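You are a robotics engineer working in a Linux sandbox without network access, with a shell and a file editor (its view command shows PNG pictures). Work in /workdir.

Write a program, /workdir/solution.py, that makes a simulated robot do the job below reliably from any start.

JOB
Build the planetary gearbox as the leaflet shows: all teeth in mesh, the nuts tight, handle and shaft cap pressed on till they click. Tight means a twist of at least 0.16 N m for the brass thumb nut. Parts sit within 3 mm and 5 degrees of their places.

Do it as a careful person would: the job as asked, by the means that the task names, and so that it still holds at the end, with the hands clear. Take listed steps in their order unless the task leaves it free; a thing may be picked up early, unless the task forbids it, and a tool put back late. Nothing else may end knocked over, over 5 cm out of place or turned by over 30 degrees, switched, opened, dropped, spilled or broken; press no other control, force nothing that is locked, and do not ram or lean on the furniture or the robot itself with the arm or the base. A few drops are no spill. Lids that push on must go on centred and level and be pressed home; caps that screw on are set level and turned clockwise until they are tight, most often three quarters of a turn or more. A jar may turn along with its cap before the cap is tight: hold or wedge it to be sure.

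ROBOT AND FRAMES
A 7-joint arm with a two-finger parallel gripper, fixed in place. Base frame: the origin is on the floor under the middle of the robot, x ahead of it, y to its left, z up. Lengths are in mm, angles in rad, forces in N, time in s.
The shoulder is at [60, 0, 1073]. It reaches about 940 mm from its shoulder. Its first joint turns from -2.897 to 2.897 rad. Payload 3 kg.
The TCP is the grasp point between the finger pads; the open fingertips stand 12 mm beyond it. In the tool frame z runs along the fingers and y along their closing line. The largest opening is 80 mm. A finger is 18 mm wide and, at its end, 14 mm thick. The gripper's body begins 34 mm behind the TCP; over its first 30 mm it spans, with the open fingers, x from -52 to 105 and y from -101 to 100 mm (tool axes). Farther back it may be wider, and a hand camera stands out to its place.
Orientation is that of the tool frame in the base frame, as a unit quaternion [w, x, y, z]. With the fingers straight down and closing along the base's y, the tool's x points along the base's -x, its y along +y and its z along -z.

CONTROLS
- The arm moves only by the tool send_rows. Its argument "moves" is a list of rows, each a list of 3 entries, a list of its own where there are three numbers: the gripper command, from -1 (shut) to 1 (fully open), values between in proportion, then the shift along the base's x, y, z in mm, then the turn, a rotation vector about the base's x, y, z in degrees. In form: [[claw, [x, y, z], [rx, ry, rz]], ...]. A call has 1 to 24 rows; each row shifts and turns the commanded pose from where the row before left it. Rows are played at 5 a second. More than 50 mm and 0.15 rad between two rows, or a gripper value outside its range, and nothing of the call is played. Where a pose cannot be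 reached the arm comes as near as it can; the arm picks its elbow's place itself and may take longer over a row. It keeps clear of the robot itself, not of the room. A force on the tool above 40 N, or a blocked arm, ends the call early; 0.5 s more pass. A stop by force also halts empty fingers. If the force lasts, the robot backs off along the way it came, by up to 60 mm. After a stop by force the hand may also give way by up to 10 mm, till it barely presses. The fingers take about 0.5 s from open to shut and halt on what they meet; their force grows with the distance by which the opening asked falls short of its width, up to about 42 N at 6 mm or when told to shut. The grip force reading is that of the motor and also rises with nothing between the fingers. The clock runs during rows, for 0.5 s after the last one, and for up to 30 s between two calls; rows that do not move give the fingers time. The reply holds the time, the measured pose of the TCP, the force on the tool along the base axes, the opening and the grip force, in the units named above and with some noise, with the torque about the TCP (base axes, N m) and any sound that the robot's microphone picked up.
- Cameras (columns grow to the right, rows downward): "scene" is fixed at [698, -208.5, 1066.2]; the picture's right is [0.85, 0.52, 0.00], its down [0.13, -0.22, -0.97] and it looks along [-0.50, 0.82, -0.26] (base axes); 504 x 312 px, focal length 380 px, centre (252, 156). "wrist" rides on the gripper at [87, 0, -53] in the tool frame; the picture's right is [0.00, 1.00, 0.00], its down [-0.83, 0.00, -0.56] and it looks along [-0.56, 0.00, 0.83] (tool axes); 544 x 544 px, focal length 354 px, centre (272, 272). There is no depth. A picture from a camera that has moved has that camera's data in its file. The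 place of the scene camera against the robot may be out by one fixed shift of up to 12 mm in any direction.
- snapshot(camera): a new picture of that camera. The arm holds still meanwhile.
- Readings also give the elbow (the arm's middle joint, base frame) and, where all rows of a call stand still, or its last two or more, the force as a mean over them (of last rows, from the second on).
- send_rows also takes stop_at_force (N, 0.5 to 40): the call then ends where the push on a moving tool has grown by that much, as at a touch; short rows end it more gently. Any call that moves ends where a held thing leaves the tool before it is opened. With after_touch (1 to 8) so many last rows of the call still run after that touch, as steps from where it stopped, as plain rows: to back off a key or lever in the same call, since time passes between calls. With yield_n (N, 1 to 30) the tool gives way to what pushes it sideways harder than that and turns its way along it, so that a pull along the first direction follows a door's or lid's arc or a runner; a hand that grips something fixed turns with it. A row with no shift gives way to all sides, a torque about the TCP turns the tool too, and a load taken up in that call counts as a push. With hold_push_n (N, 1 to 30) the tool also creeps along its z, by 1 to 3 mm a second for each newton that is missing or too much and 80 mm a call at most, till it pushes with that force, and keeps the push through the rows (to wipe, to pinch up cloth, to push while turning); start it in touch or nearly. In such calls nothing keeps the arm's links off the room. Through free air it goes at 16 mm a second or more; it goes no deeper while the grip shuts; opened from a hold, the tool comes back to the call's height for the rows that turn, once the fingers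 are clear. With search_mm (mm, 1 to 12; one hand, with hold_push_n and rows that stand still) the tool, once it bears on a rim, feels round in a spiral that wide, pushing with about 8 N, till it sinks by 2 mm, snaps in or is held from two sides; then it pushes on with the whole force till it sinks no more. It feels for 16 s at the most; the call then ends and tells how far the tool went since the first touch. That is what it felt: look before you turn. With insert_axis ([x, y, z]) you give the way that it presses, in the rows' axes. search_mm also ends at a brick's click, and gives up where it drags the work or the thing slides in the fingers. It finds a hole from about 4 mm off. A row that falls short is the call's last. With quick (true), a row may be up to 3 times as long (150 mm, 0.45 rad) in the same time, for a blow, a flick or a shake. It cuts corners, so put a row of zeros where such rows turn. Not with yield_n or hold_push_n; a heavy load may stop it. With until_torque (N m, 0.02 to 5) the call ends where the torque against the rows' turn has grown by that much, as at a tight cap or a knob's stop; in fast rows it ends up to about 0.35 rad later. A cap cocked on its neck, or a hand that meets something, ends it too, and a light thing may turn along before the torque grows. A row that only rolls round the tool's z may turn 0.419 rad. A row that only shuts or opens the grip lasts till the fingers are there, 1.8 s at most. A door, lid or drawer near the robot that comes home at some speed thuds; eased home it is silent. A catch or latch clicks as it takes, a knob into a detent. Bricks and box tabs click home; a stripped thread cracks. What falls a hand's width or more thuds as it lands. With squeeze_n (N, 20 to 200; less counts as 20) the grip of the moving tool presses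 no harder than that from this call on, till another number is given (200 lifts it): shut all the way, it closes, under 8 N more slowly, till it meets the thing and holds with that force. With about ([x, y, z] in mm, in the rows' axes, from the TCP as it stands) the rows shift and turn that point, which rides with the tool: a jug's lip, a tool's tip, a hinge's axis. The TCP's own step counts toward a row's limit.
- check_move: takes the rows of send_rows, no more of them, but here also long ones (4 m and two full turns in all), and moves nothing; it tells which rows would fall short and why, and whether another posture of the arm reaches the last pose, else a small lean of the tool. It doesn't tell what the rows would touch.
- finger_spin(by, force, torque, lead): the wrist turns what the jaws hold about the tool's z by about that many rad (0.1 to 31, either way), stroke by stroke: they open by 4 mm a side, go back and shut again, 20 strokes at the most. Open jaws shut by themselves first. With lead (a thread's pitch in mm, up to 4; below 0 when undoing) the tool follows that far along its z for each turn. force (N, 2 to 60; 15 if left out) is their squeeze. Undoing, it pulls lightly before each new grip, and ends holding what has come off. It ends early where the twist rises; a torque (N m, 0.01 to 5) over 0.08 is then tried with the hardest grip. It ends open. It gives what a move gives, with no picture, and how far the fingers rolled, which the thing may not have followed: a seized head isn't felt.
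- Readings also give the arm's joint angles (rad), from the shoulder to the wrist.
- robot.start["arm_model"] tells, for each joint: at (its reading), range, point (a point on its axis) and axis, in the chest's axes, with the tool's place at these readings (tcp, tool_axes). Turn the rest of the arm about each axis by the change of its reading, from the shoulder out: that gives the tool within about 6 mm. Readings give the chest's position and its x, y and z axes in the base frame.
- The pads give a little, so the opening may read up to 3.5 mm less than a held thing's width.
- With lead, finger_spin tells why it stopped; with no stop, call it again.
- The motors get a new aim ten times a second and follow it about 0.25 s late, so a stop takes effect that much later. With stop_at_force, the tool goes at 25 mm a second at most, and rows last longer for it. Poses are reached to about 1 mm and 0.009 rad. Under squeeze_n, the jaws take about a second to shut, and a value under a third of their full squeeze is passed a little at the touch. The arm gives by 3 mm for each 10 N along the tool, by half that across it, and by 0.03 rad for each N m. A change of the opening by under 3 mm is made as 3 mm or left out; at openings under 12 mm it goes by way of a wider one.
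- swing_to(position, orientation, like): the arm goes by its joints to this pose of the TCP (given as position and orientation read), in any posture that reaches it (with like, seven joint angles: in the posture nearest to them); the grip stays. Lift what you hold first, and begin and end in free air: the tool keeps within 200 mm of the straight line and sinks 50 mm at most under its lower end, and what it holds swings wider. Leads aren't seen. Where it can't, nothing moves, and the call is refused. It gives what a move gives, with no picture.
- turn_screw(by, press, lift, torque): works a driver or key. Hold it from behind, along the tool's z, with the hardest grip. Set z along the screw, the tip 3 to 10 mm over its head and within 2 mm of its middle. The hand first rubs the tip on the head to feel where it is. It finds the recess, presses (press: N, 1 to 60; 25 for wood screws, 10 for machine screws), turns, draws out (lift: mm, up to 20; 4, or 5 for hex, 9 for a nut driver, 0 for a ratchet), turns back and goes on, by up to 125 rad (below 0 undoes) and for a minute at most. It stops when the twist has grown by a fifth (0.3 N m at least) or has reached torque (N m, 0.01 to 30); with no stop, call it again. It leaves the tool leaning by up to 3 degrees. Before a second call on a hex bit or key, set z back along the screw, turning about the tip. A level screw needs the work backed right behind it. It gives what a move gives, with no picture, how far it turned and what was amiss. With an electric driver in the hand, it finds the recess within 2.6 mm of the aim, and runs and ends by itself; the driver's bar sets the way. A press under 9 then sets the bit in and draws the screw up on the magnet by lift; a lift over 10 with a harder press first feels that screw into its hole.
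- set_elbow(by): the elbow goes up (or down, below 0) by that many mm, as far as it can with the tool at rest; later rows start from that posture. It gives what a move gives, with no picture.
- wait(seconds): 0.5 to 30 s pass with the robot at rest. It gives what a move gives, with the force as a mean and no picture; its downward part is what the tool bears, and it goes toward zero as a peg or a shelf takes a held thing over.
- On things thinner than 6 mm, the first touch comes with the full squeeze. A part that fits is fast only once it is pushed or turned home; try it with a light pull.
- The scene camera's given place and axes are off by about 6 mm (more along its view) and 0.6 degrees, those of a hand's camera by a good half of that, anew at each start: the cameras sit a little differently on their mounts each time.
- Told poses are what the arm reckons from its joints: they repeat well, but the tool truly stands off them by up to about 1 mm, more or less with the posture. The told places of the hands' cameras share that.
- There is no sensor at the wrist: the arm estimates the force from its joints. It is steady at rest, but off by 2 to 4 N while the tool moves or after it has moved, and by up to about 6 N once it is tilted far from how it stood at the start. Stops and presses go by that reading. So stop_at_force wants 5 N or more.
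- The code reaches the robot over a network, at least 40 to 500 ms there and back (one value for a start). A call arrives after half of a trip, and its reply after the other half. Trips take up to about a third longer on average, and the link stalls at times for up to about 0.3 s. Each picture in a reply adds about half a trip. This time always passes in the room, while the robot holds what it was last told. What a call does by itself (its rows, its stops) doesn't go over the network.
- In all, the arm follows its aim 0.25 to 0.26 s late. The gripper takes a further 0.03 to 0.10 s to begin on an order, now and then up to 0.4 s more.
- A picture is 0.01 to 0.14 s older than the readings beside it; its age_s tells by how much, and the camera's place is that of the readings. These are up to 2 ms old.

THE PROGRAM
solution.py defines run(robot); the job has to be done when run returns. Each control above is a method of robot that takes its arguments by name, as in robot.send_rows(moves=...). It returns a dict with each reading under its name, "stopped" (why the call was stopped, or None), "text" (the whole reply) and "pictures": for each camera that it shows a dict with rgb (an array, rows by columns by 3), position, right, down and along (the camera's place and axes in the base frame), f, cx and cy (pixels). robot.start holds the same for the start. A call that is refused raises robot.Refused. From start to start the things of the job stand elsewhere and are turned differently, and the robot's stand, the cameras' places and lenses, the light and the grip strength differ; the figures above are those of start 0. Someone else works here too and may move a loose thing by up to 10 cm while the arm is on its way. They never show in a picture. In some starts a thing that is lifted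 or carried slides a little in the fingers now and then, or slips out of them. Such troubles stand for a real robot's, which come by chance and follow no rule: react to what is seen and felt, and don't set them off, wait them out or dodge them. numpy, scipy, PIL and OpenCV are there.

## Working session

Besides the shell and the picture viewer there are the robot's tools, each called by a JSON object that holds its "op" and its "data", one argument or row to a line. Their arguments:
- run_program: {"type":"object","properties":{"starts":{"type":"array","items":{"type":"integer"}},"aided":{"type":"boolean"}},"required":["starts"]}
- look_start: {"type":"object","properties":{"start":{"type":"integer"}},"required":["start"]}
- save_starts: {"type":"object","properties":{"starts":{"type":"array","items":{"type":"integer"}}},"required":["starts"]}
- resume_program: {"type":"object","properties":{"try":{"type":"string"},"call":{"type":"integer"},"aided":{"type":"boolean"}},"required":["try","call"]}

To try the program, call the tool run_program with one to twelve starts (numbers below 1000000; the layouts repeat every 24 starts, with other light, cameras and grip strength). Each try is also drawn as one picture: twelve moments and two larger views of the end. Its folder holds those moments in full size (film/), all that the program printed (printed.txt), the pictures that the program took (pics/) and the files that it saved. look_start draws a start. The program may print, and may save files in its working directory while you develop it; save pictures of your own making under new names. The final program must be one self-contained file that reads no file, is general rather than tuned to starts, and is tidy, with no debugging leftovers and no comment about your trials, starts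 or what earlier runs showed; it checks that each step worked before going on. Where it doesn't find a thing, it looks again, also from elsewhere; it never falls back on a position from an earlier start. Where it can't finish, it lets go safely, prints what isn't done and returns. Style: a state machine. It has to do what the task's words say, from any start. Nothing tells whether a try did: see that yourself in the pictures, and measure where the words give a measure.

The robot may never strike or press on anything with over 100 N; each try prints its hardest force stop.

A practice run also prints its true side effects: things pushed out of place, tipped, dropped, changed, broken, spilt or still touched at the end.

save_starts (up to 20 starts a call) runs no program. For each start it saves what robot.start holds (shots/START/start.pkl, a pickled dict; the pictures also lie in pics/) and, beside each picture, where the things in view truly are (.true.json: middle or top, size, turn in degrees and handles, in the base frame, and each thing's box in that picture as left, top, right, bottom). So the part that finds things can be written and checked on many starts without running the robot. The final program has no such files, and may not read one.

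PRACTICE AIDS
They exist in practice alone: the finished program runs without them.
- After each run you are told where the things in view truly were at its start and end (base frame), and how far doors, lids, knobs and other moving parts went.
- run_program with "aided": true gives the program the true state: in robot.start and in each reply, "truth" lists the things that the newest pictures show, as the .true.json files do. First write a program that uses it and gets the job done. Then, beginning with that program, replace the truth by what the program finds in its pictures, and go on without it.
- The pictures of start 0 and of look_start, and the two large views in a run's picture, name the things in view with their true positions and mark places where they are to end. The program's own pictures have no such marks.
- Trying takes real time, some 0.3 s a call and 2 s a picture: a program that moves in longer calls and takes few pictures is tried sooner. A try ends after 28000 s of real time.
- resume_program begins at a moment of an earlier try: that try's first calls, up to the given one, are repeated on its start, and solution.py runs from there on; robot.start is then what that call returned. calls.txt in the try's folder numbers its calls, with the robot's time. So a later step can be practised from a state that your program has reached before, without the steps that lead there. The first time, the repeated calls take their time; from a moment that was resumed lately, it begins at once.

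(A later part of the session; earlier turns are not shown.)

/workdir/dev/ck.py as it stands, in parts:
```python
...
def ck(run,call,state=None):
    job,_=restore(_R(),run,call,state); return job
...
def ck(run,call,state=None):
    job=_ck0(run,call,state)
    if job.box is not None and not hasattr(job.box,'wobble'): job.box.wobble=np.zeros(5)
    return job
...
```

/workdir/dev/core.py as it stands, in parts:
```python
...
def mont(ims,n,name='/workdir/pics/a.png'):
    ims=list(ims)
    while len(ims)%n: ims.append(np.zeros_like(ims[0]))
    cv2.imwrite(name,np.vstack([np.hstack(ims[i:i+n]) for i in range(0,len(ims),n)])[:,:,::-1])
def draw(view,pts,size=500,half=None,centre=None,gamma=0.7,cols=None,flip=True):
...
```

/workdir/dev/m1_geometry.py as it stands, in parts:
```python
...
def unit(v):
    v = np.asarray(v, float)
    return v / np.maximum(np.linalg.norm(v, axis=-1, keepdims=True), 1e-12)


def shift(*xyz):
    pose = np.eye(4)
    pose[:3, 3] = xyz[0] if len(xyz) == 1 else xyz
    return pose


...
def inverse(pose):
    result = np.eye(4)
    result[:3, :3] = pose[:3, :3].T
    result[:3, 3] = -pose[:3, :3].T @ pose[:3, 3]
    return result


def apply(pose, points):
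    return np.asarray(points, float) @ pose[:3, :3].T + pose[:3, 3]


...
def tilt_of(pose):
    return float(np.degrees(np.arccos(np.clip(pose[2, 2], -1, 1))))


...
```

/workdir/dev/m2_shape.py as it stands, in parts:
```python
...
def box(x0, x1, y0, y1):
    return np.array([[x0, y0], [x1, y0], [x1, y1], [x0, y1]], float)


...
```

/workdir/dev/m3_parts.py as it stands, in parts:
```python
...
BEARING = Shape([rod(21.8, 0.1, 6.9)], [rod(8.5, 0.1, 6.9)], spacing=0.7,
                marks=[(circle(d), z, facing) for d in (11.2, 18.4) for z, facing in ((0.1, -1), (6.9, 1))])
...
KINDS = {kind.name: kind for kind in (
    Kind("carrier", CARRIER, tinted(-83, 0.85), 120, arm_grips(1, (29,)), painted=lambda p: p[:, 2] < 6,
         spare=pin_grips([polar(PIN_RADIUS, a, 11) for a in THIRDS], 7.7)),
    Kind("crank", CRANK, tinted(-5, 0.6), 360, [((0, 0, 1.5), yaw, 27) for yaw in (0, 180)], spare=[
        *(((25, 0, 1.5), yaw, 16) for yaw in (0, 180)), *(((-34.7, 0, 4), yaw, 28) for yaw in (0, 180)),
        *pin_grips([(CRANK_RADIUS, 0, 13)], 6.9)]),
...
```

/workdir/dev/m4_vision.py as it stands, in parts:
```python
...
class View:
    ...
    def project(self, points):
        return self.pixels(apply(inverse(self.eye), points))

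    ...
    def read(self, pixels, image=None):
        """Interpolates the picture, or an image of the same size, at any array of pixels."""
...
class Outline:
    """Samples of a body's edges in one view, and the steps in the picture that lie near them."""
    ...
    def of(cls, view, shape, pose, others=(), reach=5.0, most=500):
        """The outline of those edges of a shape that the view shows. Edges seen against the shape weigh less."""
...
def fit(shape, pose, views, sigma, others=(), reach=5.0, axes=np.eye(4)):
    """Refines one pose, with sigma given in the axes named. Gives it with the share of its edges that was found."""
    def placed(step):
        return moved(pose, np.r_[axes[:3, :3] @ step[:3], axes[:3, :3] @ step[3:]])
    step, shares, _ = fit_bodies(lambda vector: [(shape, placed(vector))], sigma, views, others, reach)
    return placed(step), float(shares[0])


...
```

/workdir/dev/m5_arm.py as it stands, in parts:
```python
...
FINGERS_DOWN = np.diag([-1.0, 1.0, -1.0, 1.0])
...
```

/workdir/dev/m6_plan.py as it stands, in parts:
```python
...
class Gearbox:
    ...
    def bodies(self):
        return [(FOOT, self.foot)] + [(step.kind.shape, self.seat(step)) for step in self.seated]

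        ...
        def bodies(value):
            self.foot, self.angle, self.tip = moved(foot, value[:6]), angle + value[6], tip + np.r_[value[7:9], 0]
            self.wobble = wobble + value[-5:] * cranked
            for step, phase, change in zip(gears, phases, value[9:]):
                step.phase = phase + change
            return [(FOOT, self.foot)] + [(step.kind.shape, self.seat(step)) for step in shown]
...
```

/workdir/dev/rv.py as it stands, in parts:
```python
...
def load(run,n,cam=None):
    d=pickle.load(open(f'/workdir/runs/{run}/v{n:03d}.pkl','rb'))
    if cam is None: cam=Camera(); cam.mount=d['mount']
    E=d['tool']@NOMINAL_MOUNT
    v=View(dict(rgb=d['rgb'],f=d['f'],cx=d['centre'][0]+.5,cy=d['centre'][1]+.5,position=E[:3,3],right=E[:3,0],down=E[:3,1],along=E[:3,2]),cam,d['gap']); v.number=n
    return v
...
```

```bash
cd /workdir && cat dev/m6_plan.py
```

```text
# ----------------------------------------------------------------------------------------------
# The gearbox: the leaflet's steps, and where everything on the foot now stands.
# ----------------------------------------------------------------------------------------------

class Step:
    """A part's seat in the foot's frame. Entry is the height at which the part first meets what it goes onto.

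    The seat lies at a radius and an angle from the axis, counted from the host part if it rides on one.
    The part's own turn is its phase, and ratio times the carrier's angle.
    """

    def __init__(self, name, height, entry, radius=0.0, angle=0.0, host=None, ratio=0, phase=0.0):
        self.kind, self.height, self.entry = KINDS[name], height, entry
        self.radius, self.angle, self.host, self.ratio, self.phase = radius, angle, host, ratio, phase

    @property
    def depth(self):
        return self.entry - self.height


class Gearbox:
    """The foot and the parts that are seated on it.

    The carrier is loose on the shaft. Its tip points to the side that is down and is as long as the tilt.
    The crank is loose on the hexagon. Its wobble is the shift and the tilt by which it stands off its seat.
    """

    def __init__(self, foot=np.eye(4)):
        self.foot, self.table = foot, foot[2, 3]
        self.angle, self.tip, self.wobble, self.done = 60.0, np.zeros(3), np.zeros(5), 0
        self.carrier = Step("carrier", 20, 86, ratio=1)
        self.sun = Step("sun", 26, 86, ratio=4, phase=30)
        self.crank = Step("crank", 63.8, 76, ratio=4)
        self.steps = [
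            Step("collar", 12, 86), self.carrier,
            *(Step("bearing", 26, 44, PIN_RADIUS, a, self.carrier) for a in THIRDS),
            Step("ring", 26, 73),
            *(Step("planet", 26, 44, PIN_RADIUS, a, self.carrier, -2, 15) for a in THIRDS),
            self.sun,
            *(Step("sleeve", 40, 73, POST_RADIUS, a) for a in THIRDS),
            Step("bridge", 54, 76),
            *(Step("nut", 62, 73, POST_RADIUS, a) for a in THIRDS),
            self.crank, Step("cap", 76.8, 86), Step("handle", 74, 87.5, CRANK_RADIUS, 0, self.crank)]

    @property
    def step(self):
        return self.steps[min(self.done, len(self.steps) - 1)]

    @property
    def seated(self):
        return self.steps[:self.done]

    def seat(self, step, twist=0.0):
        host = step.host.phase + step.host.ratio * self.angle if step.host else 0
        base = self.rocked(self.tip) if self.carrier in (step, step.host) else self.foot
        if self.crank in (step, step.host):
            base = base @ shift(0, 0, 69) @ nudge(np.r_[self.wobble, 0]) @ shift(0, 0, -69)
        place = polar(step.radius, step.angle + host, step.height)
        return base @ shift(place) @ turn("z", step.phase + step.ratio * self.angle + twist)

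    def rocked(self, tip):
        """The foot's frame, rocked over the collar's edge as the carrier is at a tip."""
        pivot = 11 * tip / max(np.linalg.norm(tip), 1) + 24 * UP
        return self.foot @ shift(pivot) @ nudge(np.r_[0, 0, 0, np.cross(UP, tip)]) @ shift(-pivot)

    def motion(self, tip, turned=0.0):
        """What moves all that rides on the carrier when it takes another tip and turns."""
        return self.foot @ turn("z", turned) @ inverse(self.foot) @ self.rocked(tip) @ inverse(self.rocked(self.tip))

    def pressed_tip(self):
        """The carrier's tip while the next part is pushed on: under a bearing, its arm lies on the foot."""
        return polar(13.2, self.angle + self.step.angle) if self.step.kind.shape is BEARING else self.tip

    def twists(self):
        """The turns at which the next part fits its seat, each with a cost where it differs from the leaflet."""
        step = self.step
        if step is self.carrier:
            return [(twist, 25 * (twist % 120 > 0)) for twist in range(0, 360, 30)]
        if step is self.sun:
            return [(twist, 3 * (twist % 60 > 0)) for twist in range(0, 360, 30)]
        if step is self.crank:
            step.phase = self.sun.phase
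            return [(twist, 0.15 * abs(self.crank_offset(twist))) for twist in range(0, 360, 60)]
        return [(twist, 0) for twist in range(0, 360, step.kind.period or 15)]

    def crank_offset(self, twist=0.0):
        """The angle from the nearest arm of the bridge to the crank's pin."""
        return wrap(self.crank.phase + self.crank.ratio * self.angle + twist, 120)

    def bodies(self):
        return [(FOOT, self.foot)] + [(step.kind.shape, self.seat(step)) for step in self.seated]

    def add(self, pose):
        """Notes that the next part is seated, at this pose."""
        step = self.step
        twist = yaw_of(inverse(self.seat(step)) @ pose)
        if step is self.carrier:
            self.angle += wrap(twist, 120)
        elif step.ratio:
            step.phase += twist
        if step is self.sun:
            self.tip = 0 * UP
        self.done += 1

    def reopen(self, step):
        """Makes a step that was taken for done the next one again."""
        self.steps.remove(step)
        self.done -= 1
        self.steps.insert(self.done, step)

    @property
    def state(self):
        return self.foot, self.angle, self.tip, self.wobble, [(step, step.phase) for step in self.steps]

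    @state.setter
    def state(self, state):
        self.foot, self.angle, self.tip, self.wobble, phases = state
        for step, phase in phases:
            step.phase = phase

    def measure(self, views, others=()):
        """Fits the foot and what turns on it to the views, searching wider if need be. Tells whether it could."""
        before = self.state
        if np.linalg.norm(self.tip) > 2:
            tips = [size * unit(self.tip) for size in range(0, 15, 2)]
            offers = [(self.angle + a, tip, self.crank.phase) for a in (-3, 0, 3) for tip in tips]
            self._take_best(offers, (CARRIER,), views, others)
        fits = [(self._fit(views, others), self.state)]
        if fits[0][0] < 0.44:
            self.state = before
            self._find_turns(views, others)
            fits.append((self._fit(views, others) - 0.02, self.state))
        share, state = max(fits, key=lambda item: item[0])
        self.state = state if share > 0.3 else before
        return share > 0.3

    def recount(self, views, begun):
        """Makes sure which of the carrier's pins are the ones that bear their part already."""
        step = self.step
        taken = [other.angle for other in self.steps[:self.done + begun] if other.kind is step.kind]
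        if step.host is self.carrier and 0 < len(taken) < 3:
            others = [body for body in self.bodies() if body[0] is not step.kind.shape]
            pins = {other.angle: evidence(step.kind.shape, self.seat(other), views, others)
                    for other in self.steps if other.kind is step.kind}
            note("PINS", taken, {a: round(v) for a, v in pins.items()})  # dev
            scores = {third: sum(pins[(a + third) % 360] for a in taken) - 25 * (third > 0) for third in THIRDS}
            self.angle += wrap(max(scores, key=scores.get))

    def measure_hexagon(self, views):
        """Finds the turn of the sun from its hexagon alone."""
        others = [body for body in self.bodies() if body[0] is not SUN]
        pose, _ = best_of(HEXAGON, [self.seat(self.sun, a) for a in range(-30, 30, 3)], grid(0.5, 0.5), views, others)
        pose, share = fit(HEXAGON, pose, views, [0.3, 0.3, 0.3, 0.1, 0.1, 3], others, 3)
        note("HEXAGON", difference(pose, self.seat(self.sun)), share); mark(views[-1], "hex", others + [(HEXAGON, pose)])  # dev
        if share > 0.27:
            self.sun.phase += yaw_of(inverse(self.seat(self.sun)) @ pose)

    def _fit(self, views, others):
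        """Gives the share of the turning parts' edges that was found. Once the sun is in, gears only hide things."""
        closed = self.sun in self.seated
        shown = [step for step in self.seated if not closed or not (step.ratio or step.host) or step is self.crank]
        gears = [step for step in shown if step.ratio and step is not self.carrier]
        others = [*others, *((step.kind.shape, self.seat(step)) for step in self.seated if step not in shown)]
        foot = shift(0, 0, self.table - self.foot[2, 3]) @ self.foot
        angle, tip, wobble = self.angle, self.tip, 0.7 * self.wobble
        phases, cranked = [step.phase for step in gears], self.crank in shown

        def bodies(value):
            self.foot, self.angle, self.tip = moved(foot, value[:6]), angle + value[6], tip + np.r_[value[7:9], 0]
            self.wobble = wobble + value[-5:] * cranked
            for step, phase, change in zip(gears, phases, value[9:]):
                step.phase = phase + change
            return [(FOOT, self.foot)] + [(step.kind.shape, self.seat(step)) for step in shown]
        sigma = ([1.5, 1.5, 0.15, 0.02, 0.02, 0.7] + ([0.001] * 3 if closed else [2, 1, 1]) + [3] * len(gears)
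                 + [0.4, 0.4, 0.7, 1.5, 1.5] * cranked)
        value, shares, counts = fit_bodies(bodies, sigma, views, others, 6, 350)
        turning = [k + 1 for k, step in enumerate(shown) if step.ratio and counts[k + 1] > 60]
        bodies(value)
        note("BOX", value.round(2), shares.round(2), "angle", round(self.angle, 1), "tip", self.tip)  # dev
        return min(shares[0], np.average(shares[turning], weights=counts[turning]) if turning else 1)

    def _find_turns(self, views, others):
        """Looks over a wider range for the foot's place, the carrier's turn and tip and the crank's turn."""
        turns = [self.foot @ turn("z", a) for a in range(-6, 7, 2)]
        self.foot, _ = best_of(FOOT, turns, grid(8, 1), views, [*self.bodies()[1:], *others])
        if self.carrier in self.seated and self.sun not in self.seated:
            tips = [polar(size, a) for size in (3.5, 7.5) for a in range(0, 360, 30)]
            offers = ([(self.angle + a, 0 * UP, self.crank.phase) for a in range(-60, 60, 2)]
                      + [(self.angle + a, tip, self.crank.phase) for a in (-4, 0, 4) for tip in tips])
            self._take_best(offers, (CARRIER, PLANET), views, others)
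        if self.crank in self.seated:
            offers = [(self.angle, self.tip, self.crank.phase + a) for a in range(-180, 180, 3)]
            self._take_best(offers, (CRANK,), views, others)

    def _take_best(self, offers, shapes, views, others):
        """Takes that carrier's angle, tip and crank's phase of those offered at which the shapes show best."""
        def score(offer):
            self.angle, self.tip, self.crank.phase = offer
            bodies = self.bodies()
            return sum(scan(shape, [pose], grid(0.6, 0.6), views, [*bodies[:k], *bodies[k + 1:], *others])
                       for k, (shape, pose) in enumerate(bodies) if shape in shapes).max()
        score(max(offers, key=score))


# ----------------------------------------------------------------------------------------------
# Room for the hand.
# ----------------------------------------------------------------------------------------------

BODY_BOXES = np.array([
    [(-20, -101, -48), (20, 101, -32)], [(-32, -101, -140), (32, 101, -48)], [(-53, -30, -140), (-30, 30, -41)],
    [(70, -18, -140), (110, 18, -36)], [(0, -18, -140), (70, 18, -62)], [(-60, -60, -300), (60, 60, -140)]], float)


def finger_boxes(opening):
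    """The fingers as boxes in the tool frame, each from its low corner to its high one."""
    half, boxes = opening / 2, []
    for width, thickness, z0, z1 in ((9, 14, -6, FINGERTIP), (10.5, 22, -18, -6), (10.5, 32, -34, -18)):
        boxes += [[(-width, half, z0), (width, half + thickness, z1)],
                  [(-width, -half - thickness, z0), (width, -half, z1)]]
    return np.array(boxes, float)


def hand_boxes(opening):
    return np.vstack([BODY_BOXES, finger_boxes(opening)])


def box_round(shape, pose):
    points = apply(pose, shape.cloud)
    return np.array([[points.min(0), points.max(0)]])


def underside(tool, boxes):
    """The height of the boxes' lowest corner."""
    return float(tool[2, 3] + np.minimum(boxes[:, 0] * tool[2, :3], boxes[:, 1] * tool[2, :3]).sum(1).min())


def overlap(tool, boxes, points, margin):
    """How far the tool has to rise for its boxes, widened by a margin, to stand above all the points."""
    points = points[(points[:, 2] > underside(tool, boxes) - 25) & (np.abs(points[:, :2] - tool[:2, 3]).max(1) < 280)]
    local, up = apply(inverse(tool), points), tool[2, :3] + 1e-9
    worst = -25.0
    for low, high in boxes:
        a, b = (low - [margin, margin, 0] - local) / up, (high + [margin, margin, 0] - local) / up
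        enter, leave = np.minimum(a, b).max(1), np.maximum(a, b).min(1)
        worst = max(worst, np.max(-enter[enter < leave], initial=worst))
    return float(worst)


def cloud(bodies):
    return np.vstack([np.zeros((0, 3))] + [apply(pose, shape.cloud) for shape, pose in bodies])


def grasps(kind, pose, spare=()):
    """Poses of the tool that hold a part, each with the part's width there."""
    for (point, yaw, width), lean in itertools.product([*kind.grips, *spare], (0, 8, -8, 15, -15, 22, -22, -30)):
        tool = pose @ shift(0, 0, 9 * abs(np.sin(np.radians(lean)))) @ hand(point, yaw, lean) @ shift(0, 0, -FINGERTIP)
        if tool[2, 2] < -0.8 and abs(tool[2, 1]) < 0.35:
            yield tool, width
    if kind.period <= 60 and tilt_of(pose) > 25:
        yield from lying_grasps(kind.shape, pose)


def lying_grasps(shape, pose):
    """Grasps on a round part that lies on its side or its head: across its axis, or else by its two ends."""
    heading, ways = bearing_of(pose[:3, 2]), []
    for height in shape.top * np.array([0.5, 0.65]):
        band = shape.cloud[np.abs(shape.cloud[:, 2] - height) < 11]
        headings = range(0, 360, 20) if tilt_of(pose) > 165 else (heading, heading + 180)
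        ways += [(height, yaw, 2 * np.hypot(band[:, 0], band[:, 1]).max()) for yaw in headings]
    if abs(tilt_of(pose) - 90) < 12:
        ways += [(shape.top / 2, heading + side, shape.top) for side in (90, -90)]
    for (height, yaw, width), lean in itertools.product(ways, (-49, -44, -38, -25, -12, 0, 15, 23)):
        point = apply(pose, [0, 0, height])
        tool = hand(point, yaw, lean) @ shift(0, 0, -4)
        tool = shift(0, 0, max(0, lowest(shape, pose) + 1.5 - underside(tool, finger_boxes(20)))) @ tool
        x, _, z = apply(inverse(tool), point)
        if abs(x) < 7.5 and z < 10.5:
            yield tool, width


def edge_grasps(kind, pose):
    """More grasps, also with the part near an edge of the pads, for where room is short."""
    offsets = (0, 0), (4.5, 0), (-4.5, 0), (0, -3)
    for (tool, width), (across, back) in itertools.product(grasps(kind, pose, kind.spare), offsets):
        tool = tool @ shift(across, 0, back)
        if underside(tool, finger_boxes(20)) > lowest(kind.shape, pose) - 0.5:
            yield tool, width
```

```bash
cd /workdir && grep -n -E "^=====|HELD|SLID|COLOURS|VIEW" runs/031_start22/log.txt | sed -n '/carry bearing 165/,/steer bearing 385/p' | grep -E "HELD|SLID|VIEW" | cut -c1-120; cat dev/rv.py dev/ck.py; python dev/rv.py 031_start22 57 58 59 63 64 65
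```

```text
253:VIEW 30
255:HELD [-0.26  0.02 -0.53 -0.44  1.89  0.  ] 0.6213785633536846
264:VIEW 31
266:HELD [-0.25  0.   -0.54 -0.29  1.83  0.  ] 0.7074828536929066
288:VIEW 32
300:VIEW 33
302:HELD [-0.31  0.   -0.46 -0.59  1.67  0.  ] 0.5815203228200625
303:SLID 0.7 [-0.84  0.09 -0.12 -0.9   1.35  0.  ] 0.5941160809687955
313:VIEW 34
315:HELD [-0.22 -0.   -0.55 -0.24  1.81  0.  ] 0.6767217534551099
331:VIEW 35
333:HELD [-0.07 -0.41 -0.21  0.    0.88  0.  ] 0.16680548797973974
334:SLID 0.7 [ 0.21  0.05 -4.06 -0.04  3.04 -0.  ] 0.6344918926059648
344:VIEW 36
368:VIEW 37
376:VIEW 38
392:VIEW 39
401:VIEW 40
409:VIEW 41
422:VIEW 42
424:HELD [-0.07  0.07 -0.76 -0.42  0.2  -0.  ] 0.40990510408772424
425:SLID 0.7 [-1.9   0.12  0.27 -0.32 -0.51  0.  ] 0.4642868577256912
427:SLID 8.4 [-4.98  0.13  2.11 -0.4  -2.12  0.02] 0.5494683810441894
438:VIEW 43
440:HELD [ 0.15 -0.09 -0.42 -0.14  1.29  0.  ] 0.7362722368910602
459:VIEW 44
471:VIEW 45
473:HELD [-0.38 -0.06 -0.68  0.53 -0.68  0.  ] 0.5014487230344594
474:SLID 0.7 [-1.47 -0.1  -0.04  0.68 -1.31  0.  ] 0.5476999026192038
476:SLID 8.4 [-2.21 -0.1   0.4   0.66 -1.77 -0.  ] 0.558286142180982
487:VIEW 46
489:HELD [ 0.07 -0.12 -1.3   0.29  0.4   0.  ] 0.7108317697887415
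514:VIEW 47
526:VIEW 48
528:HELD [-0.09  0.21  0.32 -0.07  6.65 -0.  ] 0.13368367715716845
529:SLID 0.7 [-1.43 -0.17 -1.95  0.3  -0.89 -0.  ] 0.5357965627291044
540:VIEW 49
542:HELD [ 0.38  0.   -0.56  0.29  1.12  0.  ] 0.6497258338716475
556:VIEW 50
558:HELD [-0.06  0.01 -0.81  0.27 -3.33  0.  ] 0.4522260045924851
559:SLID 0.7 [ 0.79 -0.03 -2.36  0.69 -9.04 -0.06] 0.6093662778407297
569:VIEW 51
591:VIEW 52
"""rv.py RUN tag... : montage of marks (e.g. 017_hover) or plain views (17)"""
exec(open('/workdir/dev/core.py').read())
def load(run,n,cam=None):
    d=pickle.load(open(f'/workdir/runs/{run}/v{n:03d}.pkl','rb'))
    if cam is None: cam=Camera(); cam.mount=d['mount']
    E=d['tool']@NOMINAL_MOUNT
    v=View(dict(rgb=d['rgb'],f=d['f'],cx=d['centre'][0]+.5,cy=d['centre'][1]+.5,position=E[:3,3],right=E[:3,0],down=E[:3,1],along=E[:3,2]),cam,d['gap']); v.number=n
    return v
def marks(run,n):
    return [(f.split('_')[-1][:-4],)+pickle.load(open(f,'rb')) for f in sorted(glob.glob(f'/workdir/runs/{run}/m{n:03d}_*.pkl'))]
def panel(run,n,size=440,half=None,dots=True):
    v=load(run,n); ms=marks(run,n); pts=[];cols=[];centre=np.array([272,272.]);h=272
    if ms:
        _,_,mount,bodies=ms[-1]; v.camera.mount=mount; bodies=[(globals()[k],p) for k,p in bodies]
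        for i,(S,P) in enumerate(bodies):
            if not dots: break
            o=Outline.of(v,S,P,bodies[:i]+bodies[i+1:],reach=3,most=260 if S.radius<30 else 500)
            if len(o.start): m,t=o.match(0*o.start[:,0],.8); pts+=list(o.start); cols+=[(0,255,0) if a>.25 else (255,0,255) for a in t]
        S,P=bodies[-1]; centre=v.project(apply(P,S.middle)); h=half or np.clip(S.radius*7+40,110,272)
        if h>=272: centre=np.array([272,272.])
    im=draw(v,np.array(pts+[[-99,-99]]),size,half=h,centre=centre,cols=cols+[(0,0,0)])
    cv2.putText(im,f'{n} '+(ms[-1][0] if ms else ''),(4,16),0,.55,(255,255,255),2); return im
if __name__=='__main__':
    run=sys.argv[1]; a=sys.argv[2:]; dots='-n' not in a; half=272 if '-w' in a else None
    ns=[int(x) for x in a if x[0]!='-']
    k=3 if len(ns) in(1,2,3,5,6,9) else 4
    mont([panel(run,n,440 if k==3 else 330,half,dots) for n in ns],min(k,len(ns)))
"""helpers: load a checkpoint offline"""
exec(open('/workdir/dev/rv.py').read().split("if __name__")[0])
exec(open('/workdir/dev/devhead.py').read())
def note(*a):
    if VERB[0]: print(*a)
VERB=[0]
def mark(*a): pass
class _R:
    class Refused(Exception): pass
def ck(run,call,state=None):
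    job,_=restore(_R(),run,call,state); return job
_ck0=ck
def ck(run,call,state=None):
    job=_ck0(run,call,state)
    if job.box is not None and not hasattr(job.box,'wobble'): job.box.wobble=np.zeros(5)
    return job
_ck1=ck
def ck(run,call,state=None):
    job=_ck1(run,call,state)
    if not hasattr(job,'missed'): job.missed=[]
    return job
_ck2=ck
def ck(run,call,state=None):
    job=_ck2(run,call,state)
    if job.room is not None and not hasattr(job.room,'pegs'): job.room.pegs=np.zeros((0,3))
    return job
```

View /workdir/pics/a.png

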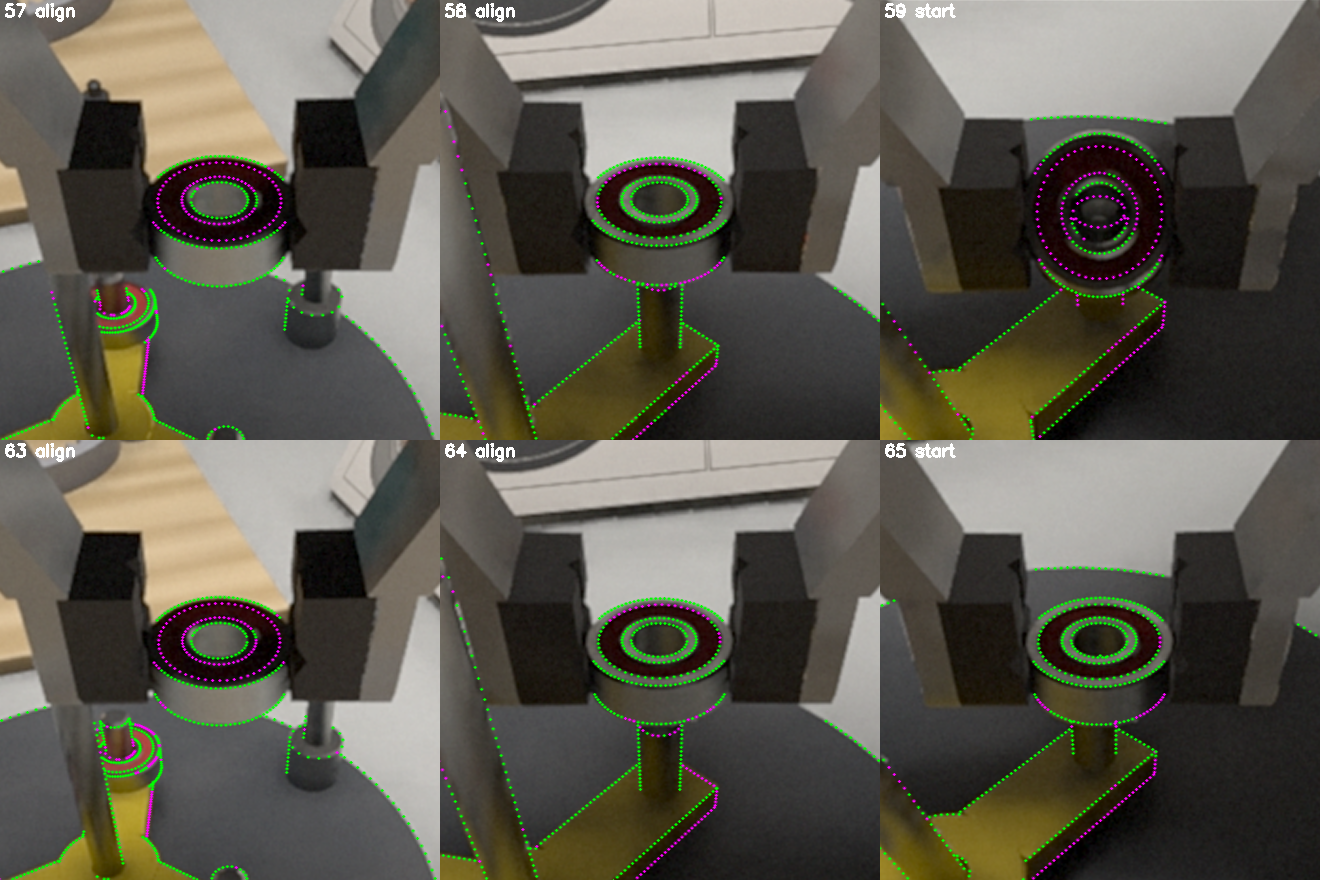

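```bash
cd /workdir && cat > /tmp/a.py <<'EOF'
exec(open('/workdir/dev/ck.py').read())
run='031_start22'
print(KINDS['bearing'].grips)
ims=[]
for call,vs in ((91,(30,31)),(159,(42,43)),(241,(57,58)),(275,(63,64))):
    job=ck(run,call,'carry'); T=job.taken
    print(call,'taken',T[:3,3],tilt_of(FINGERS_DOWN@T), job.gripped)
    for n in vs:
        v=load(run,n,job.arm.camera); others=job.box.bodies()
        line=[]
        sight=unit(T[:3,3]+[0,0,-3.5]-v.camera.mount[:3,3])
        for d in (-3,-1.5,0,1.5,3,4.5,6):
            p,s=fit(BEARING,v.tool@shift(d*sight)@T,[v],[.3,.5,1,.7,1.5,.01],others,5,v.tool)
            line.append((d,round(s,2),round((inverse(v.tool)@p)[0,3]-T[0,3],1)))
        print('  ',n,line)
        o=Outline.of(v,BEARING,v.tool@T,others,reach=3,most=200)
        if n==vs[1]:
            c=v.project(apply(v.tool@T,BEARING.middle))
            ims.append(draw(v,np.array([[-99,-99]]),440,half=60,centre=c,cols=[(0,0,0)]))
            ims.append(draw(v,np.array(list(o.start)),440,half=60,centre=c,cols=[(0,255,0)]*len(o.start)))
mont(ims[::2]+ims[1::2],4)
EOF
python /tmp/a.py
```

```text
[((0, 0, 0), 0, 22), ((0, 0, 0), 15, 22), ((0, 0, 0), 30, 22), ((0, 0, 0), 45, 22), ((0, 0, 0), 60, 22), ((0, 0, 0), 75, 22), ((0, 0, 0), 90, 22), ((0, 0, 0), 105, 22), ((0, 0, 0), 120, 22), ((0, 0, 0), 135, 22), ((0, 0, 0), 150, 22), ((0, 0, 0), 165, 22), ((0, 0, 0), 180, 22), ((0, 0, 0), 195, 22), ((0, 0, 0), 210, 22), ((0, 0, 0), 225, 22), ((0, 0, 0), 240, 22), ((0, 0, 0), 255, 22), ((0, 0, 0), 270, 22), ((0, 0, 0), 285, 22), ((0, 0, 0), 300, 22), ((0, 0, 0), 315, 22), ((0, 0, 0), 330, 22), ((0, 0, 0), 345, 22)]
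91 taken [-0.16 -0.03 11.88] 0.3675603434649499 20.8
   30 [(-3, 0.5, np.float64(2.1)), (-1.5, 0.58, np.float64(0.8)), (0, 0.62, np.float64(-0.3)), (1.5, 0.63, np.float64(-1.4)), (3, 0.63, np.float64(-2.5)), (4.5, 0.61, np.float64(-3.8)), (6, 0.6, np.float64(-4.9))]
   31 [(-3, 0.59, np.float64(1.9)), (-1.5, 0.66, np.float64(0.8)), (0, 0.71, np.float64(-0.3)), (1.5, 0.72, np.float64(-1.2)), (3, 0.7, np.float64(-2.2)), (4.5, 0.64, np.float64(-3.4)), (6, 0.57, np.float64(-4.7))]
159 taken [ 0.21  0.03 12.14] 0.3594328429260162 21.1
   42 [(-3, 0.41, np.float64(2.4)), (-1.5, 0.42, np.float64(1.2)), (0, 0.41, np.float64(-0.1)), (1.5, 0.45, np.float64(-1.5)), (3, 0.51, np.float64(-2.8)), (4.5, 0.55, np.float64(-3.9)), (6, 0.55, np.float64(-5.0))]
   43 [(-3, 0.47, np.float64(2.2)), (-1.5, 0.67, np.float64(0.5)), (0, 0.73, np.float64(-0.5)), (1.5, 0.74, np.float64(-1.3)), (3, 0.72, np.float64(-2.2)), (4.5, 0.67, np.float64(-3.3)), (6, 0.55, np.float64(-4.7))]
241 taken [ 0.09  0.02 11.6 ] 0.2184266764673683 20.8
   57 [(-3, 0.36, np.float64(2.4)), (-1.5, 0.38, np.float64(1.1)), (0, 0.41, np.float64(-0.2)), (1.5, 0.49, np.float64(-1.6)), (3, 0.55, np.float64(-2.8)), (4.5, 0.57, np.float64(-3.8)), (6, 0.56, np.float64(-4.9))]
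   58 [(-3, 0.62, np.float64(1.9)), (-1.5, 0.7, np.float64(0.7)), (0, 0.75, np.float64(-0.3)), (1.5, 0.76, np.float64(-1.2)), (3, 0.74, np.float64(-2.2)), (4.5, 0.67, np.float64(-3.3)), (6, 0.59, np.float64(-4.7))]
275 taken [-0.05  0.02 13.  ] 0.2847030312308493 20.8
   63 [(-3, 0.36, np.float64(2.4)), (-1.5, 0.38, np.float64(1.2)), (0, 0.4, np.float64(-0.1)), (1.5, 0.45, np.float64(-1.5)), (3, 0.51, np.float64(-2.7)), (4.5, 0.56, np.float64(-3.8)), (6, 0.56, np.float64(-4.9))]
   64 [(-3, 0.59, np.float64(1.8)), (-1.5, 0.68, np.float64(0.6)), (0, 0.74, np.float64(-0.4)), (1.5, 0.75, np.float64(-1.3)), (3, 0.74, np.float64(-2.3)), (4.5, 0.71, np.float64(-3.4)), (6, 0.65, np.float64(-4.6))]
```

View /workdir/pics/a.png

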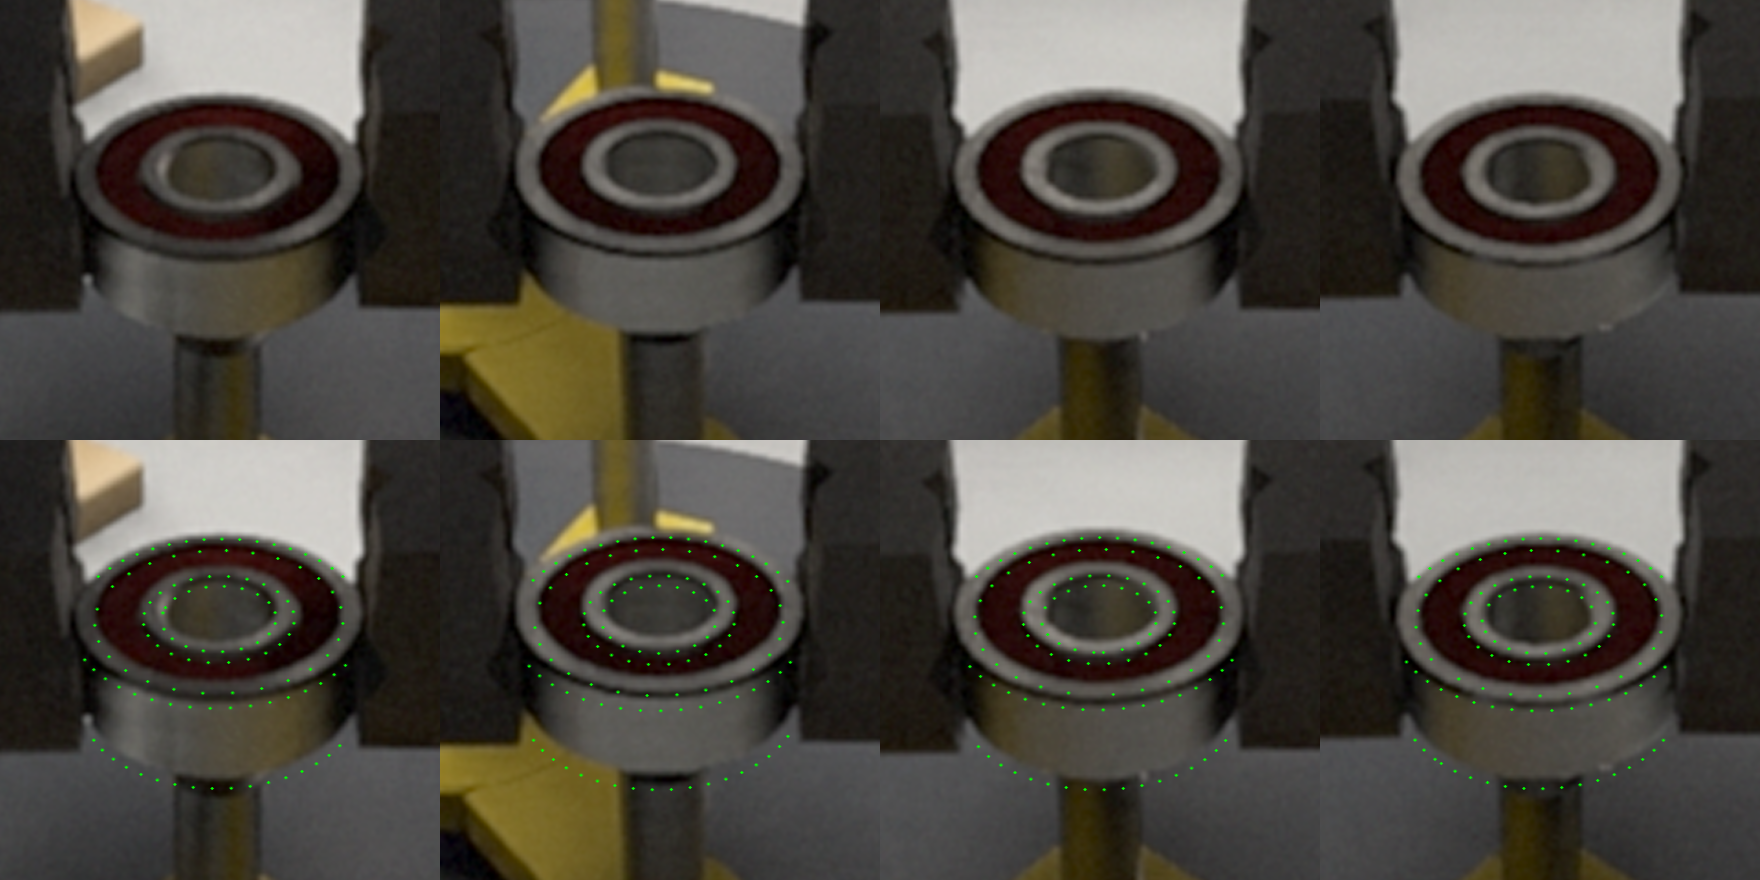

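```bash
cd /workdir && cat > /tmp/a.py <<'EOF'
import glob,re,numpy as np
def nums(l): return [float(x) for x in re.findall(r'-?\d+\.?\d*(?:e-?\d+)?',l)]
for f in sorted(glob.glob('/workdir/runs/02[579]_*/log.txt')+glob.glob('/workdir/runs/03*/log.txt')):
    L=open(f).read().split('\n'); st=None; view=None
    for i,l in enumerate(L):
        if l.startswith('====='): st=l.split()[1:3]
        if l.startswith('VIEW'): view=int(l.split()[1])
        if l.startswith('HELD'): h=nums(l); share=h[-1]; base=h
        if l.startswith('SLID'):
            s=nums(l)
            if s[0]==0.7 and s[-1]>share+0.05: share=s[-1]; base=s[1:]
            if s[0]==8.4 and s[-1]>share+0.09-0.06:
                d=np.array(s[1:4])-np.array(base[:3]); along=d@np.array([-.8,0,.6]); across=d@np.array([.6,0,.8])
                print(f.split('/')[-2],view,*st,'held %.2f'%h[-1],'base %.2f'%share,'wide %.2f'%s[-1],s[1:7],'along %.1f across %.1f'%(along,across),'*' if s[-1]>share+.09 else '')
EOF
python /tmp/a.py; cat dev/m4_vision.py | sed -n 150,289p
```

```text
025_start28 137 start handle held 0.35 base 0.41 wide 0.44 [3.78, 0.01, -0.59, 0.34, 5.09, 0.01] along -1.8 across 0.3 
025_start30 123 start handle held 0.37 base 0.37 wide 0.42 [1.23, 0.15, 0.24, -0.16, 3.88, -0.01] along -1.0 across 0.2 
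025_start31 132 align handle held 0.52 base 0.52 wide 0.55 [-0.49, 0.22, 0.68, -0.28, 3.99, -0.01] along 0.5 across 0.3 
025_start31 133 start handle held 0.39 base 0.39 wide 0.42 [0.72, 0.29, -0.12, -1.01, 3.85, -0.04] along -0.6 across 0.2 
025_start33 19 align collar held 0.48 base 0.48 wide 0.53 [-2.89, 0.0, 2.33, 1.08, -3.41, -0.05] along 3.5 across -0.1 
025_start33 27 align bearing held 0.51 base 0.51 wide 0.57 [-1.92, 0.1, 1.84, 0.25, -2.72, 0.0] along 2.1 across -0.1 
025_start34 65 align planet held 0.50 base 0.50 wide 0.54 [0.35, 0.04, 0.65, 0.21, -0.37, 0.31] along 0.9 across -0.1 
025_start35 27 align bearing held 0.50 base 0.50 wide 0.57 [-2.57, 0.03, 1.54, -0.43, -1.25, -0.0] along 2.7 across -0.3 
025_start50 140 start cap held 0.49 base 0.49 wide 0.53 [-1.93, 0.18, 0.78, -0.16, -1.72, 0.0] along 2.0 across -0.2 
025_start50 153 start handle held 0.41 base 0.41 wide 0.46 [1.8, -0.03, -0.75, -0.01, 1.85, -0.0] along -1.7 across 0.3 
025_start51 56 align ring held 0.50 base 0.50 wide 0.61 [2.73, 0.04, -1.04, 0.53, -0.08, 0.78] along -2.6 across 0.1 *
029_start103 54 align bearing held 0.46 base 0.52 wide 0.58 [-3.17, -0.18, 2.02, 0.59, -2.92, -0.0] along 2.1 across -0.2 
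029_start77 38 align bearing held 0.51 base 0.51 wide 0.59 [-2.81, -0.11, 2.34, 0.99, -2.85, -0.0] along 3.0 across -0.3 
029_start78 107 align nut held 0.50 base 0.50 wide 0.55 [-2.0, -0.02, 1.35, -0.11, -2.49, 0.0] along 2.0 across -0.2 
029_start82 24 align carrier held 0.13 base 0.13 wide 0.16 [-1.02, 0.03, -2.34, -0.68, -9.52, 0.05] along -0.3 across -2.1 
029_start82 34 align bearing held 0.49 base 0.49 wide 0.59 [-3.26, -0.07, 1.99, 0.47, -2.24, -0.0] along 3.6 across -0.3 *
029_start83 147 start handle held 0.38 base 0.38 wide 0.42 [-0.43, 0.16, 0.87, -0.47, 5.7, -0.02] along 0.6 across 0.0 
029_start98 52 align ring held 0.30 base 0.30 wide 0.48 [2.44, 0.2, 0.42, -0.59, 0.67, 0.84] along -0.3 across 1.2 *
030_start121 140 start handle held 0.40 base 0.40 wide 0.46 [2.81, -0.04, -1.1, 0.48, 4.2, 0.02] along -2.8 across 0.7 
030_start123 127 start handle held 0.39 base 0.39 wide 0.42 [2.01, 0.01, 0.15, -0.34, 5.9, -0.01] along -2.1 across 0.4 
030_start125 41 align bearing held 0.51 base 0.51 wide 0.60 [-2.93, -0.07, 2.57, 0.14, -1.78, -0.01] along 3.2 across -0.2 *
030_start125 52 start bearing held 0.33 base 0.33 wide 0.50 [-4.44, 0.02, -7.11, 0.53, 24.32, 0.12] along -1.0 across -8.5 *
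030_start126 19 align collar held 0.45 base 0.45 wide 0.48 [-2.1, -0.61, 1.15, 1.99, -3.62, -0.09] along 2.5 across -0.1 
030_start126 27 align bearing held 0.49 base 0.49 wide 0.64 [5.25, -0.2, 4.28, -3.82, 40.13, -1.39] along -1.9 across 6.5 *
030_start126 30 align bearing held 0.48 base 0.48 wide 0.54 [-3.14, -0.14, 1.38, 0.4, -1.23, 0.0] along 3.6 across -0.2 
030_start127 37 align bearing held 0.44 base 0.44 wide 0.49 [-3.02, -0.35, 2.6, 1.25, -3.59, 0.0] along 3.5 across -0.3 
030_start127 102 align nut held 0.52 base 0.52 wide 0.56 [-2.12, 0.01, 1.38, 0.55, -2.12, -0.0] along 2.2 across -0.2 
030_start130 27 align bearing held 0.49 base 0.49 wide 0.58 [-2.9, -0.17, 2.51, 0.21, -3.28, 0.0] along 3.2 across -0.2 *
030_start130 127 start handle held 0.39 base 0.39 wide 0.44 [4.25, -0.39, -0.47, 1.07, 5.37, 0.05] along -4.3 across 0.9 
030_start22 44 align bearing held 0.39 base 0.39 wide 0.49 [-4.32, 0.0, 2.5, -0.23, -3.04, 0.01] along 4.8 across -0.5 *
030_start22 45 start bearing held 0.21 base 0.36 wide 0.51 [2.74, -0.04, -7.74, 0.24, -47.86, -0.09] along -5.7 across 0.6 *
030_start22 51 align bearing held 0.38 base 0.47 wide 0.51 [-3.62, 0.08, 2.38, -0.11, -3.09, 0.0] along 2.0 across -0.2 
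030_start22 52 start bearing held 0.36 base 0.36 wide 0.39 [-2.87, -0.23, 1.5, 0.92, -2.58, -0.04] along 3.2 across -0.3 
030_start23 34 align bearing held 0.48 base 0.48 wide 0.56 [-3.15, 0.03, 1.99, 0.49, -2.35, -0.0] along 3.6 across -0.3 
030_start23 78 align sleeve held 0.49 base 0.49 wide 0.71 [-1.93, 0.18, 8.06, -2.8, 40.31, -1.02] along 6.3 across 5.3 *
030_start23 158 start handle held 0.39 base 0.39 wide 0.42 [1.08, -0.29, 0.29, 0.35, 4.31, 0.02] along -0.8 across 0.4 
031_start22 42 align bearing held 0.41 base 0.46 wide 0.55 [-4.98, 0.13, 2.11, -0.4, -2.12, 0.02] along 3.6 across -0.4 
031_start22 45 align bearing held 0.50 base 0.50 wide 0.56 [-2.21, -0.1, 0.4, 0.66, -1.77, -0.0] along 2.1 across -0.2 
031_start22 57 align bearing held 0.41 base 0.41 wide 0.57 [-4.49, 0.08, 2.05, -0.35, -3.21, 0.02] along 4.9 across -0.5 *
031_start22 63 align bearing held 0.40 base 0.47 wide 0.56 [-4.68, 0.03, 2.45, 0.02, -2.94, -0.0] along 3.3 across -0.3 *
031_start3 33 align bearing held 0.45 base 0.45 wide 0.55 [-1.05, 0.08, -4.14, -3.43, 29.86, -0.92] along -1.6 across -4.0 *
031_start3 37 start bearing held 0.31 base 0.31 wide 0.38 [-3.64, 0.23, 2.45, 0.55, -0.78, 0.0] along 4.1 across -0.4 
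        outside = shape.point[index] + 0.45 * unit(shape.first[index] + shape.second[index])
        index = index[view.sees(apply(pose, outside), [(shape, pose), *others, *view.fingers(), *view.load])]
        index = index[::1 + len(index) // most]
        outline = cls(view, pose, shape.point[index], shape.tangent[index], reach)
        outside = shape.point[index] + 0.45 * unit(shape.first[index] + shape.second[index])
        outline.weight = np.where(shape.meets(outside, -sight[index]), 0.4, 1.0)
        return outline

    def _find_steps(self, along):
        offsets = np.arange(-self.reach - 3, self.reach + 3.01, self.STEP)
        line = self.start[:, None] + self.normal[:, None] * offsets[:, None]
        profile = sum(self.view.read(line + along[:, None] * side, self.view.light()) for side in (-1.2, 0, 1.2)) / 3
        slope = ndimage.gaussian_filter1d(profile, 0.8 / self.STEP, axis=1, order=1, mode="nearest") / self.STEP
        middle = np.abs(offsets) < 3.1
        scale = 0.5 * (profile[:, middle].mean(1) + profile[:, middle].mean((1, 2))[:, None]) + DARK
        strength = np.linalg.norm(slope / scale[:, None], axis=2) / GAMMA
        left, here, right = strength[:, :-2], strength[:, 1:-1], strength[:, 2:]
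        peak = (here > left) & (here >= right) & (np.abs(offsets[1:-1]) <= self.reach)
        exact = offsets[1:-1] + self.STEP * 0.5 * (left - right) / np.minimum(left - 2 * here + right, -1e-9)
        best = np.argsort(-here * peak, 1)[:, :5]
        self.offset = np.take_along_axis(exact * peak, best, 1)
        self.strength = np.take_along_axis(here * peak, best, 1)

    def travel(self, pose, eye=None):
        """How far each edge sample has moved along its normal at another pose."""
        eye = self.view.eye if eye is None else eye
        return np.sum((self.view.pixels(apply(inverse(eye) @ pose, self.point)) - self.start) * self.normal, 1)

    def match(self, travel, spread):
        """Picks a step for each sample. Gives the distances to them and how far each is trusted."""
        miss = self.offset - travel[:, None]
        merit = self.strength ** 2 / (self.strength ** 2 + 0.07 ** 2) * np.exp(-0.5 * (miss / spread) ** 2)
        pick = np.argmax(merit * self.strength ** 0.5, 1)[:, None]
        return np.take_along_axis(miss, pick, 1)[:, 0], np.take_along_axis(merit, pick, 1)[:, 0]


def adjust(outlines, travels, sigma, spreads, value=None):
    """Robust least squares over a vector whose prior is zero; travels(value) moves the outlines."""
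    sigma = np.asarray(sigma, float)
    value = np.zeros(len(sigma)) if value is None else value.copy()
    now = np.concatenate(travels(value))
    slopes = np.array([(np.concatenate(travels(value + 0.01 * e)) - now) / 0.01 for e in np.eye(len(sigma))]).T
    for spread in spreads:
        matches = [outline.match(travel, spread) for outline, travel in zip(outlines, travels(value))]
        miss, trust = (np.concatenate([m[i] for m in matches]) for i in range(2))
        normal = (slopes.T * trust) @ slopes + np.diag(sigma ** -2.0)
        value += np.linalg.solve(normal, slopes.T @ (trust * miss) - value / sigma ** 2)
    return value


def fit_bodies(bodies, sigma, views, others=(), reach=5.0, most=500):
    """Fits the vector by which bodies(vector) places shapes. Gives it, and how much of each shape's edges was found."""
    value = np.zeros(len(sigma))
    for spread in (reach / 2, (reach / 2 + 0.7) / 2.5, 0.7):
        now = bodies(value)
        pairs = [(k, Outline.of(view, *now[k], [*now[:k], *now[k + 1:], *others], max(2.5, 2 * spread), most))
                 for k in range(len(now)) for view in views]

        def travels(vector):
            placed = bodies(vector)
            return [outline.travel(placed[k][1]) for k, outline in pairs]
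        value = adjust([outline for _, outline in pairs], travels, sigma, spread * np.array([1.3, 1.1, 1, 0.9]), value)
    found = np.zeros((len(now), 2))
    for (k, outline), travel in zip(pairs, travels(value)):
        found[k] += outline.match(travel, 0.8)[1] @ outline.weight, outline.weight.sum()
    return value, found[:, 0] / np.maximum(found[:, 1], 25), found[:, 1]


def fit(shape, pose, views, sigma, others=(), reach=5.0, axes=np.eye(4)):
    """Refines one pose, with sigma given in the axes named. Gives it with the share of its edges that was found."""
    def placed(step):
        return moved(pose, np.r_[axes[:3, :3] @ step[:3], axes[:3, :3] @ step[3:]])
    step, shares, _ = fit_bodies(lambda vector: [(shape, placed(vector))], sigma, views, others, reach)
    return placed(step), float(shares[0])


def evidence(shape, pose, views, others=()):
    """How much the views speak for a shape at a pose, or against it. What they do not show counts for nothing."""
    _, shares, counts = fit_bodies(lambda vector: [(shape, shift(vector) @ pose)], [0.4] * 3, views, others, 3)
    return (shares[0] - 0.38) * counts[0]


def scan(shape, poses, shifts, views, others=(), most=120):
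    """Scores each of the poses under each of the shifts by the contrast along its edges."""
    scores = np.zeros((len(poses), len(shifts)))
    for score, pose in zip(scores, poses):
        count = 0
        for view in views:
            outline = Outline.of(view, shape, pose, others, 0, most)
            pixels = view.project(apply(pose, outline.point) + shifts[:, None])
            score += (view.contrast(pixels, outline.normal) * view.inside(pixels)).sum(1)
            count += len(outline.point)
        score /= max(count, 20)
    return scores


def grid(reach, step):
    """Level shifts on a square grid, within a circle."""
    line = np.arange(-np.ceil(reach / step), np.ceil(reach / step) + 1) * step
    shifts = np.array([(x, y, 0) for x in line for y in line])
    return shifts[np.linalg.norm(shifts, axis=1) <= reach + step / 2]


def best_of(shape, poses, shifts, views, others=()):
    scores = scan(shape, poses, shifts, views, others)
    i, k = np.unravel_index(np.argmax(scores), scores.shape)
    return shift(shifts[k]) @ poses[i], float(scores[i, k])


def sight_fingers(camera, views):
    """Finds roughly where the camera sits from where the fingers show in the views."""
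    best = np.zeros(3)
    for reach, step in ((13, 1.0), (1, 0.25)):
        line = np.arange(-reach, reach + 0.01, step)
        shifts = best + np.array(list(itertools.product(line, line, line)))
        scores = -0.002 * np.sum(shifts ** 2, 1)
        for view in views:
            point, tangent = (values[::2] for values in finger_edges(view.gap))
            pixels = view.pixels(apply(inverse(NOMINAL_MOUNT), point - shifts[:, None]))
            normal = Outline(view, view.tool, point, tangent, 0).normal
            scores += view.contrast(pixels, normal).sum(1) / len(views)
        best = shifts[np.argmax(scores)]
    camera.mount = shift(best) @ NOMINAL_MOUNT


def calibrate(camera, views, foot):
    """Fits the camera's mount to the fingers and to the foot seen from several sides. Gives the foot's pose."""
    sigma = [5, 5, 1, 0.1, 0.1, 3] + [5, 5, 5, 0.5, 0.5, 0.5]
    start, value = foot, np.r_[np.zeros(6), difference(camera.mount, NOMINAL_MOUNT)]
    for spread in (4, 3, 2, 1.5, 1, 0.7, 0.7):
        bodies = [Outline.of(view, FOOT, foot, (), max(3, 2 * spread)) for view in views]
        fingers = [Outline(view, view.tool, *finger_edges(view.gap), 3) for view in views]

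        def travels(v):
            mount = moved(NOMINAL_MOUNT, v[6:])
            return ([o.travel(moved(start, v[:6]), o.view.tool @ mount) for o in bodies]
                    + [o.travel(o.view.tool, o.view.tool @ mount) for o in fingers])
        value = adjust(bodies + fingers, travels, sigma, [spread] * 4, value)
        foot, camera.mount = moved(start, value[:6]), moved(NOMINAL_MOUNT, value[6:])
    return foot
```

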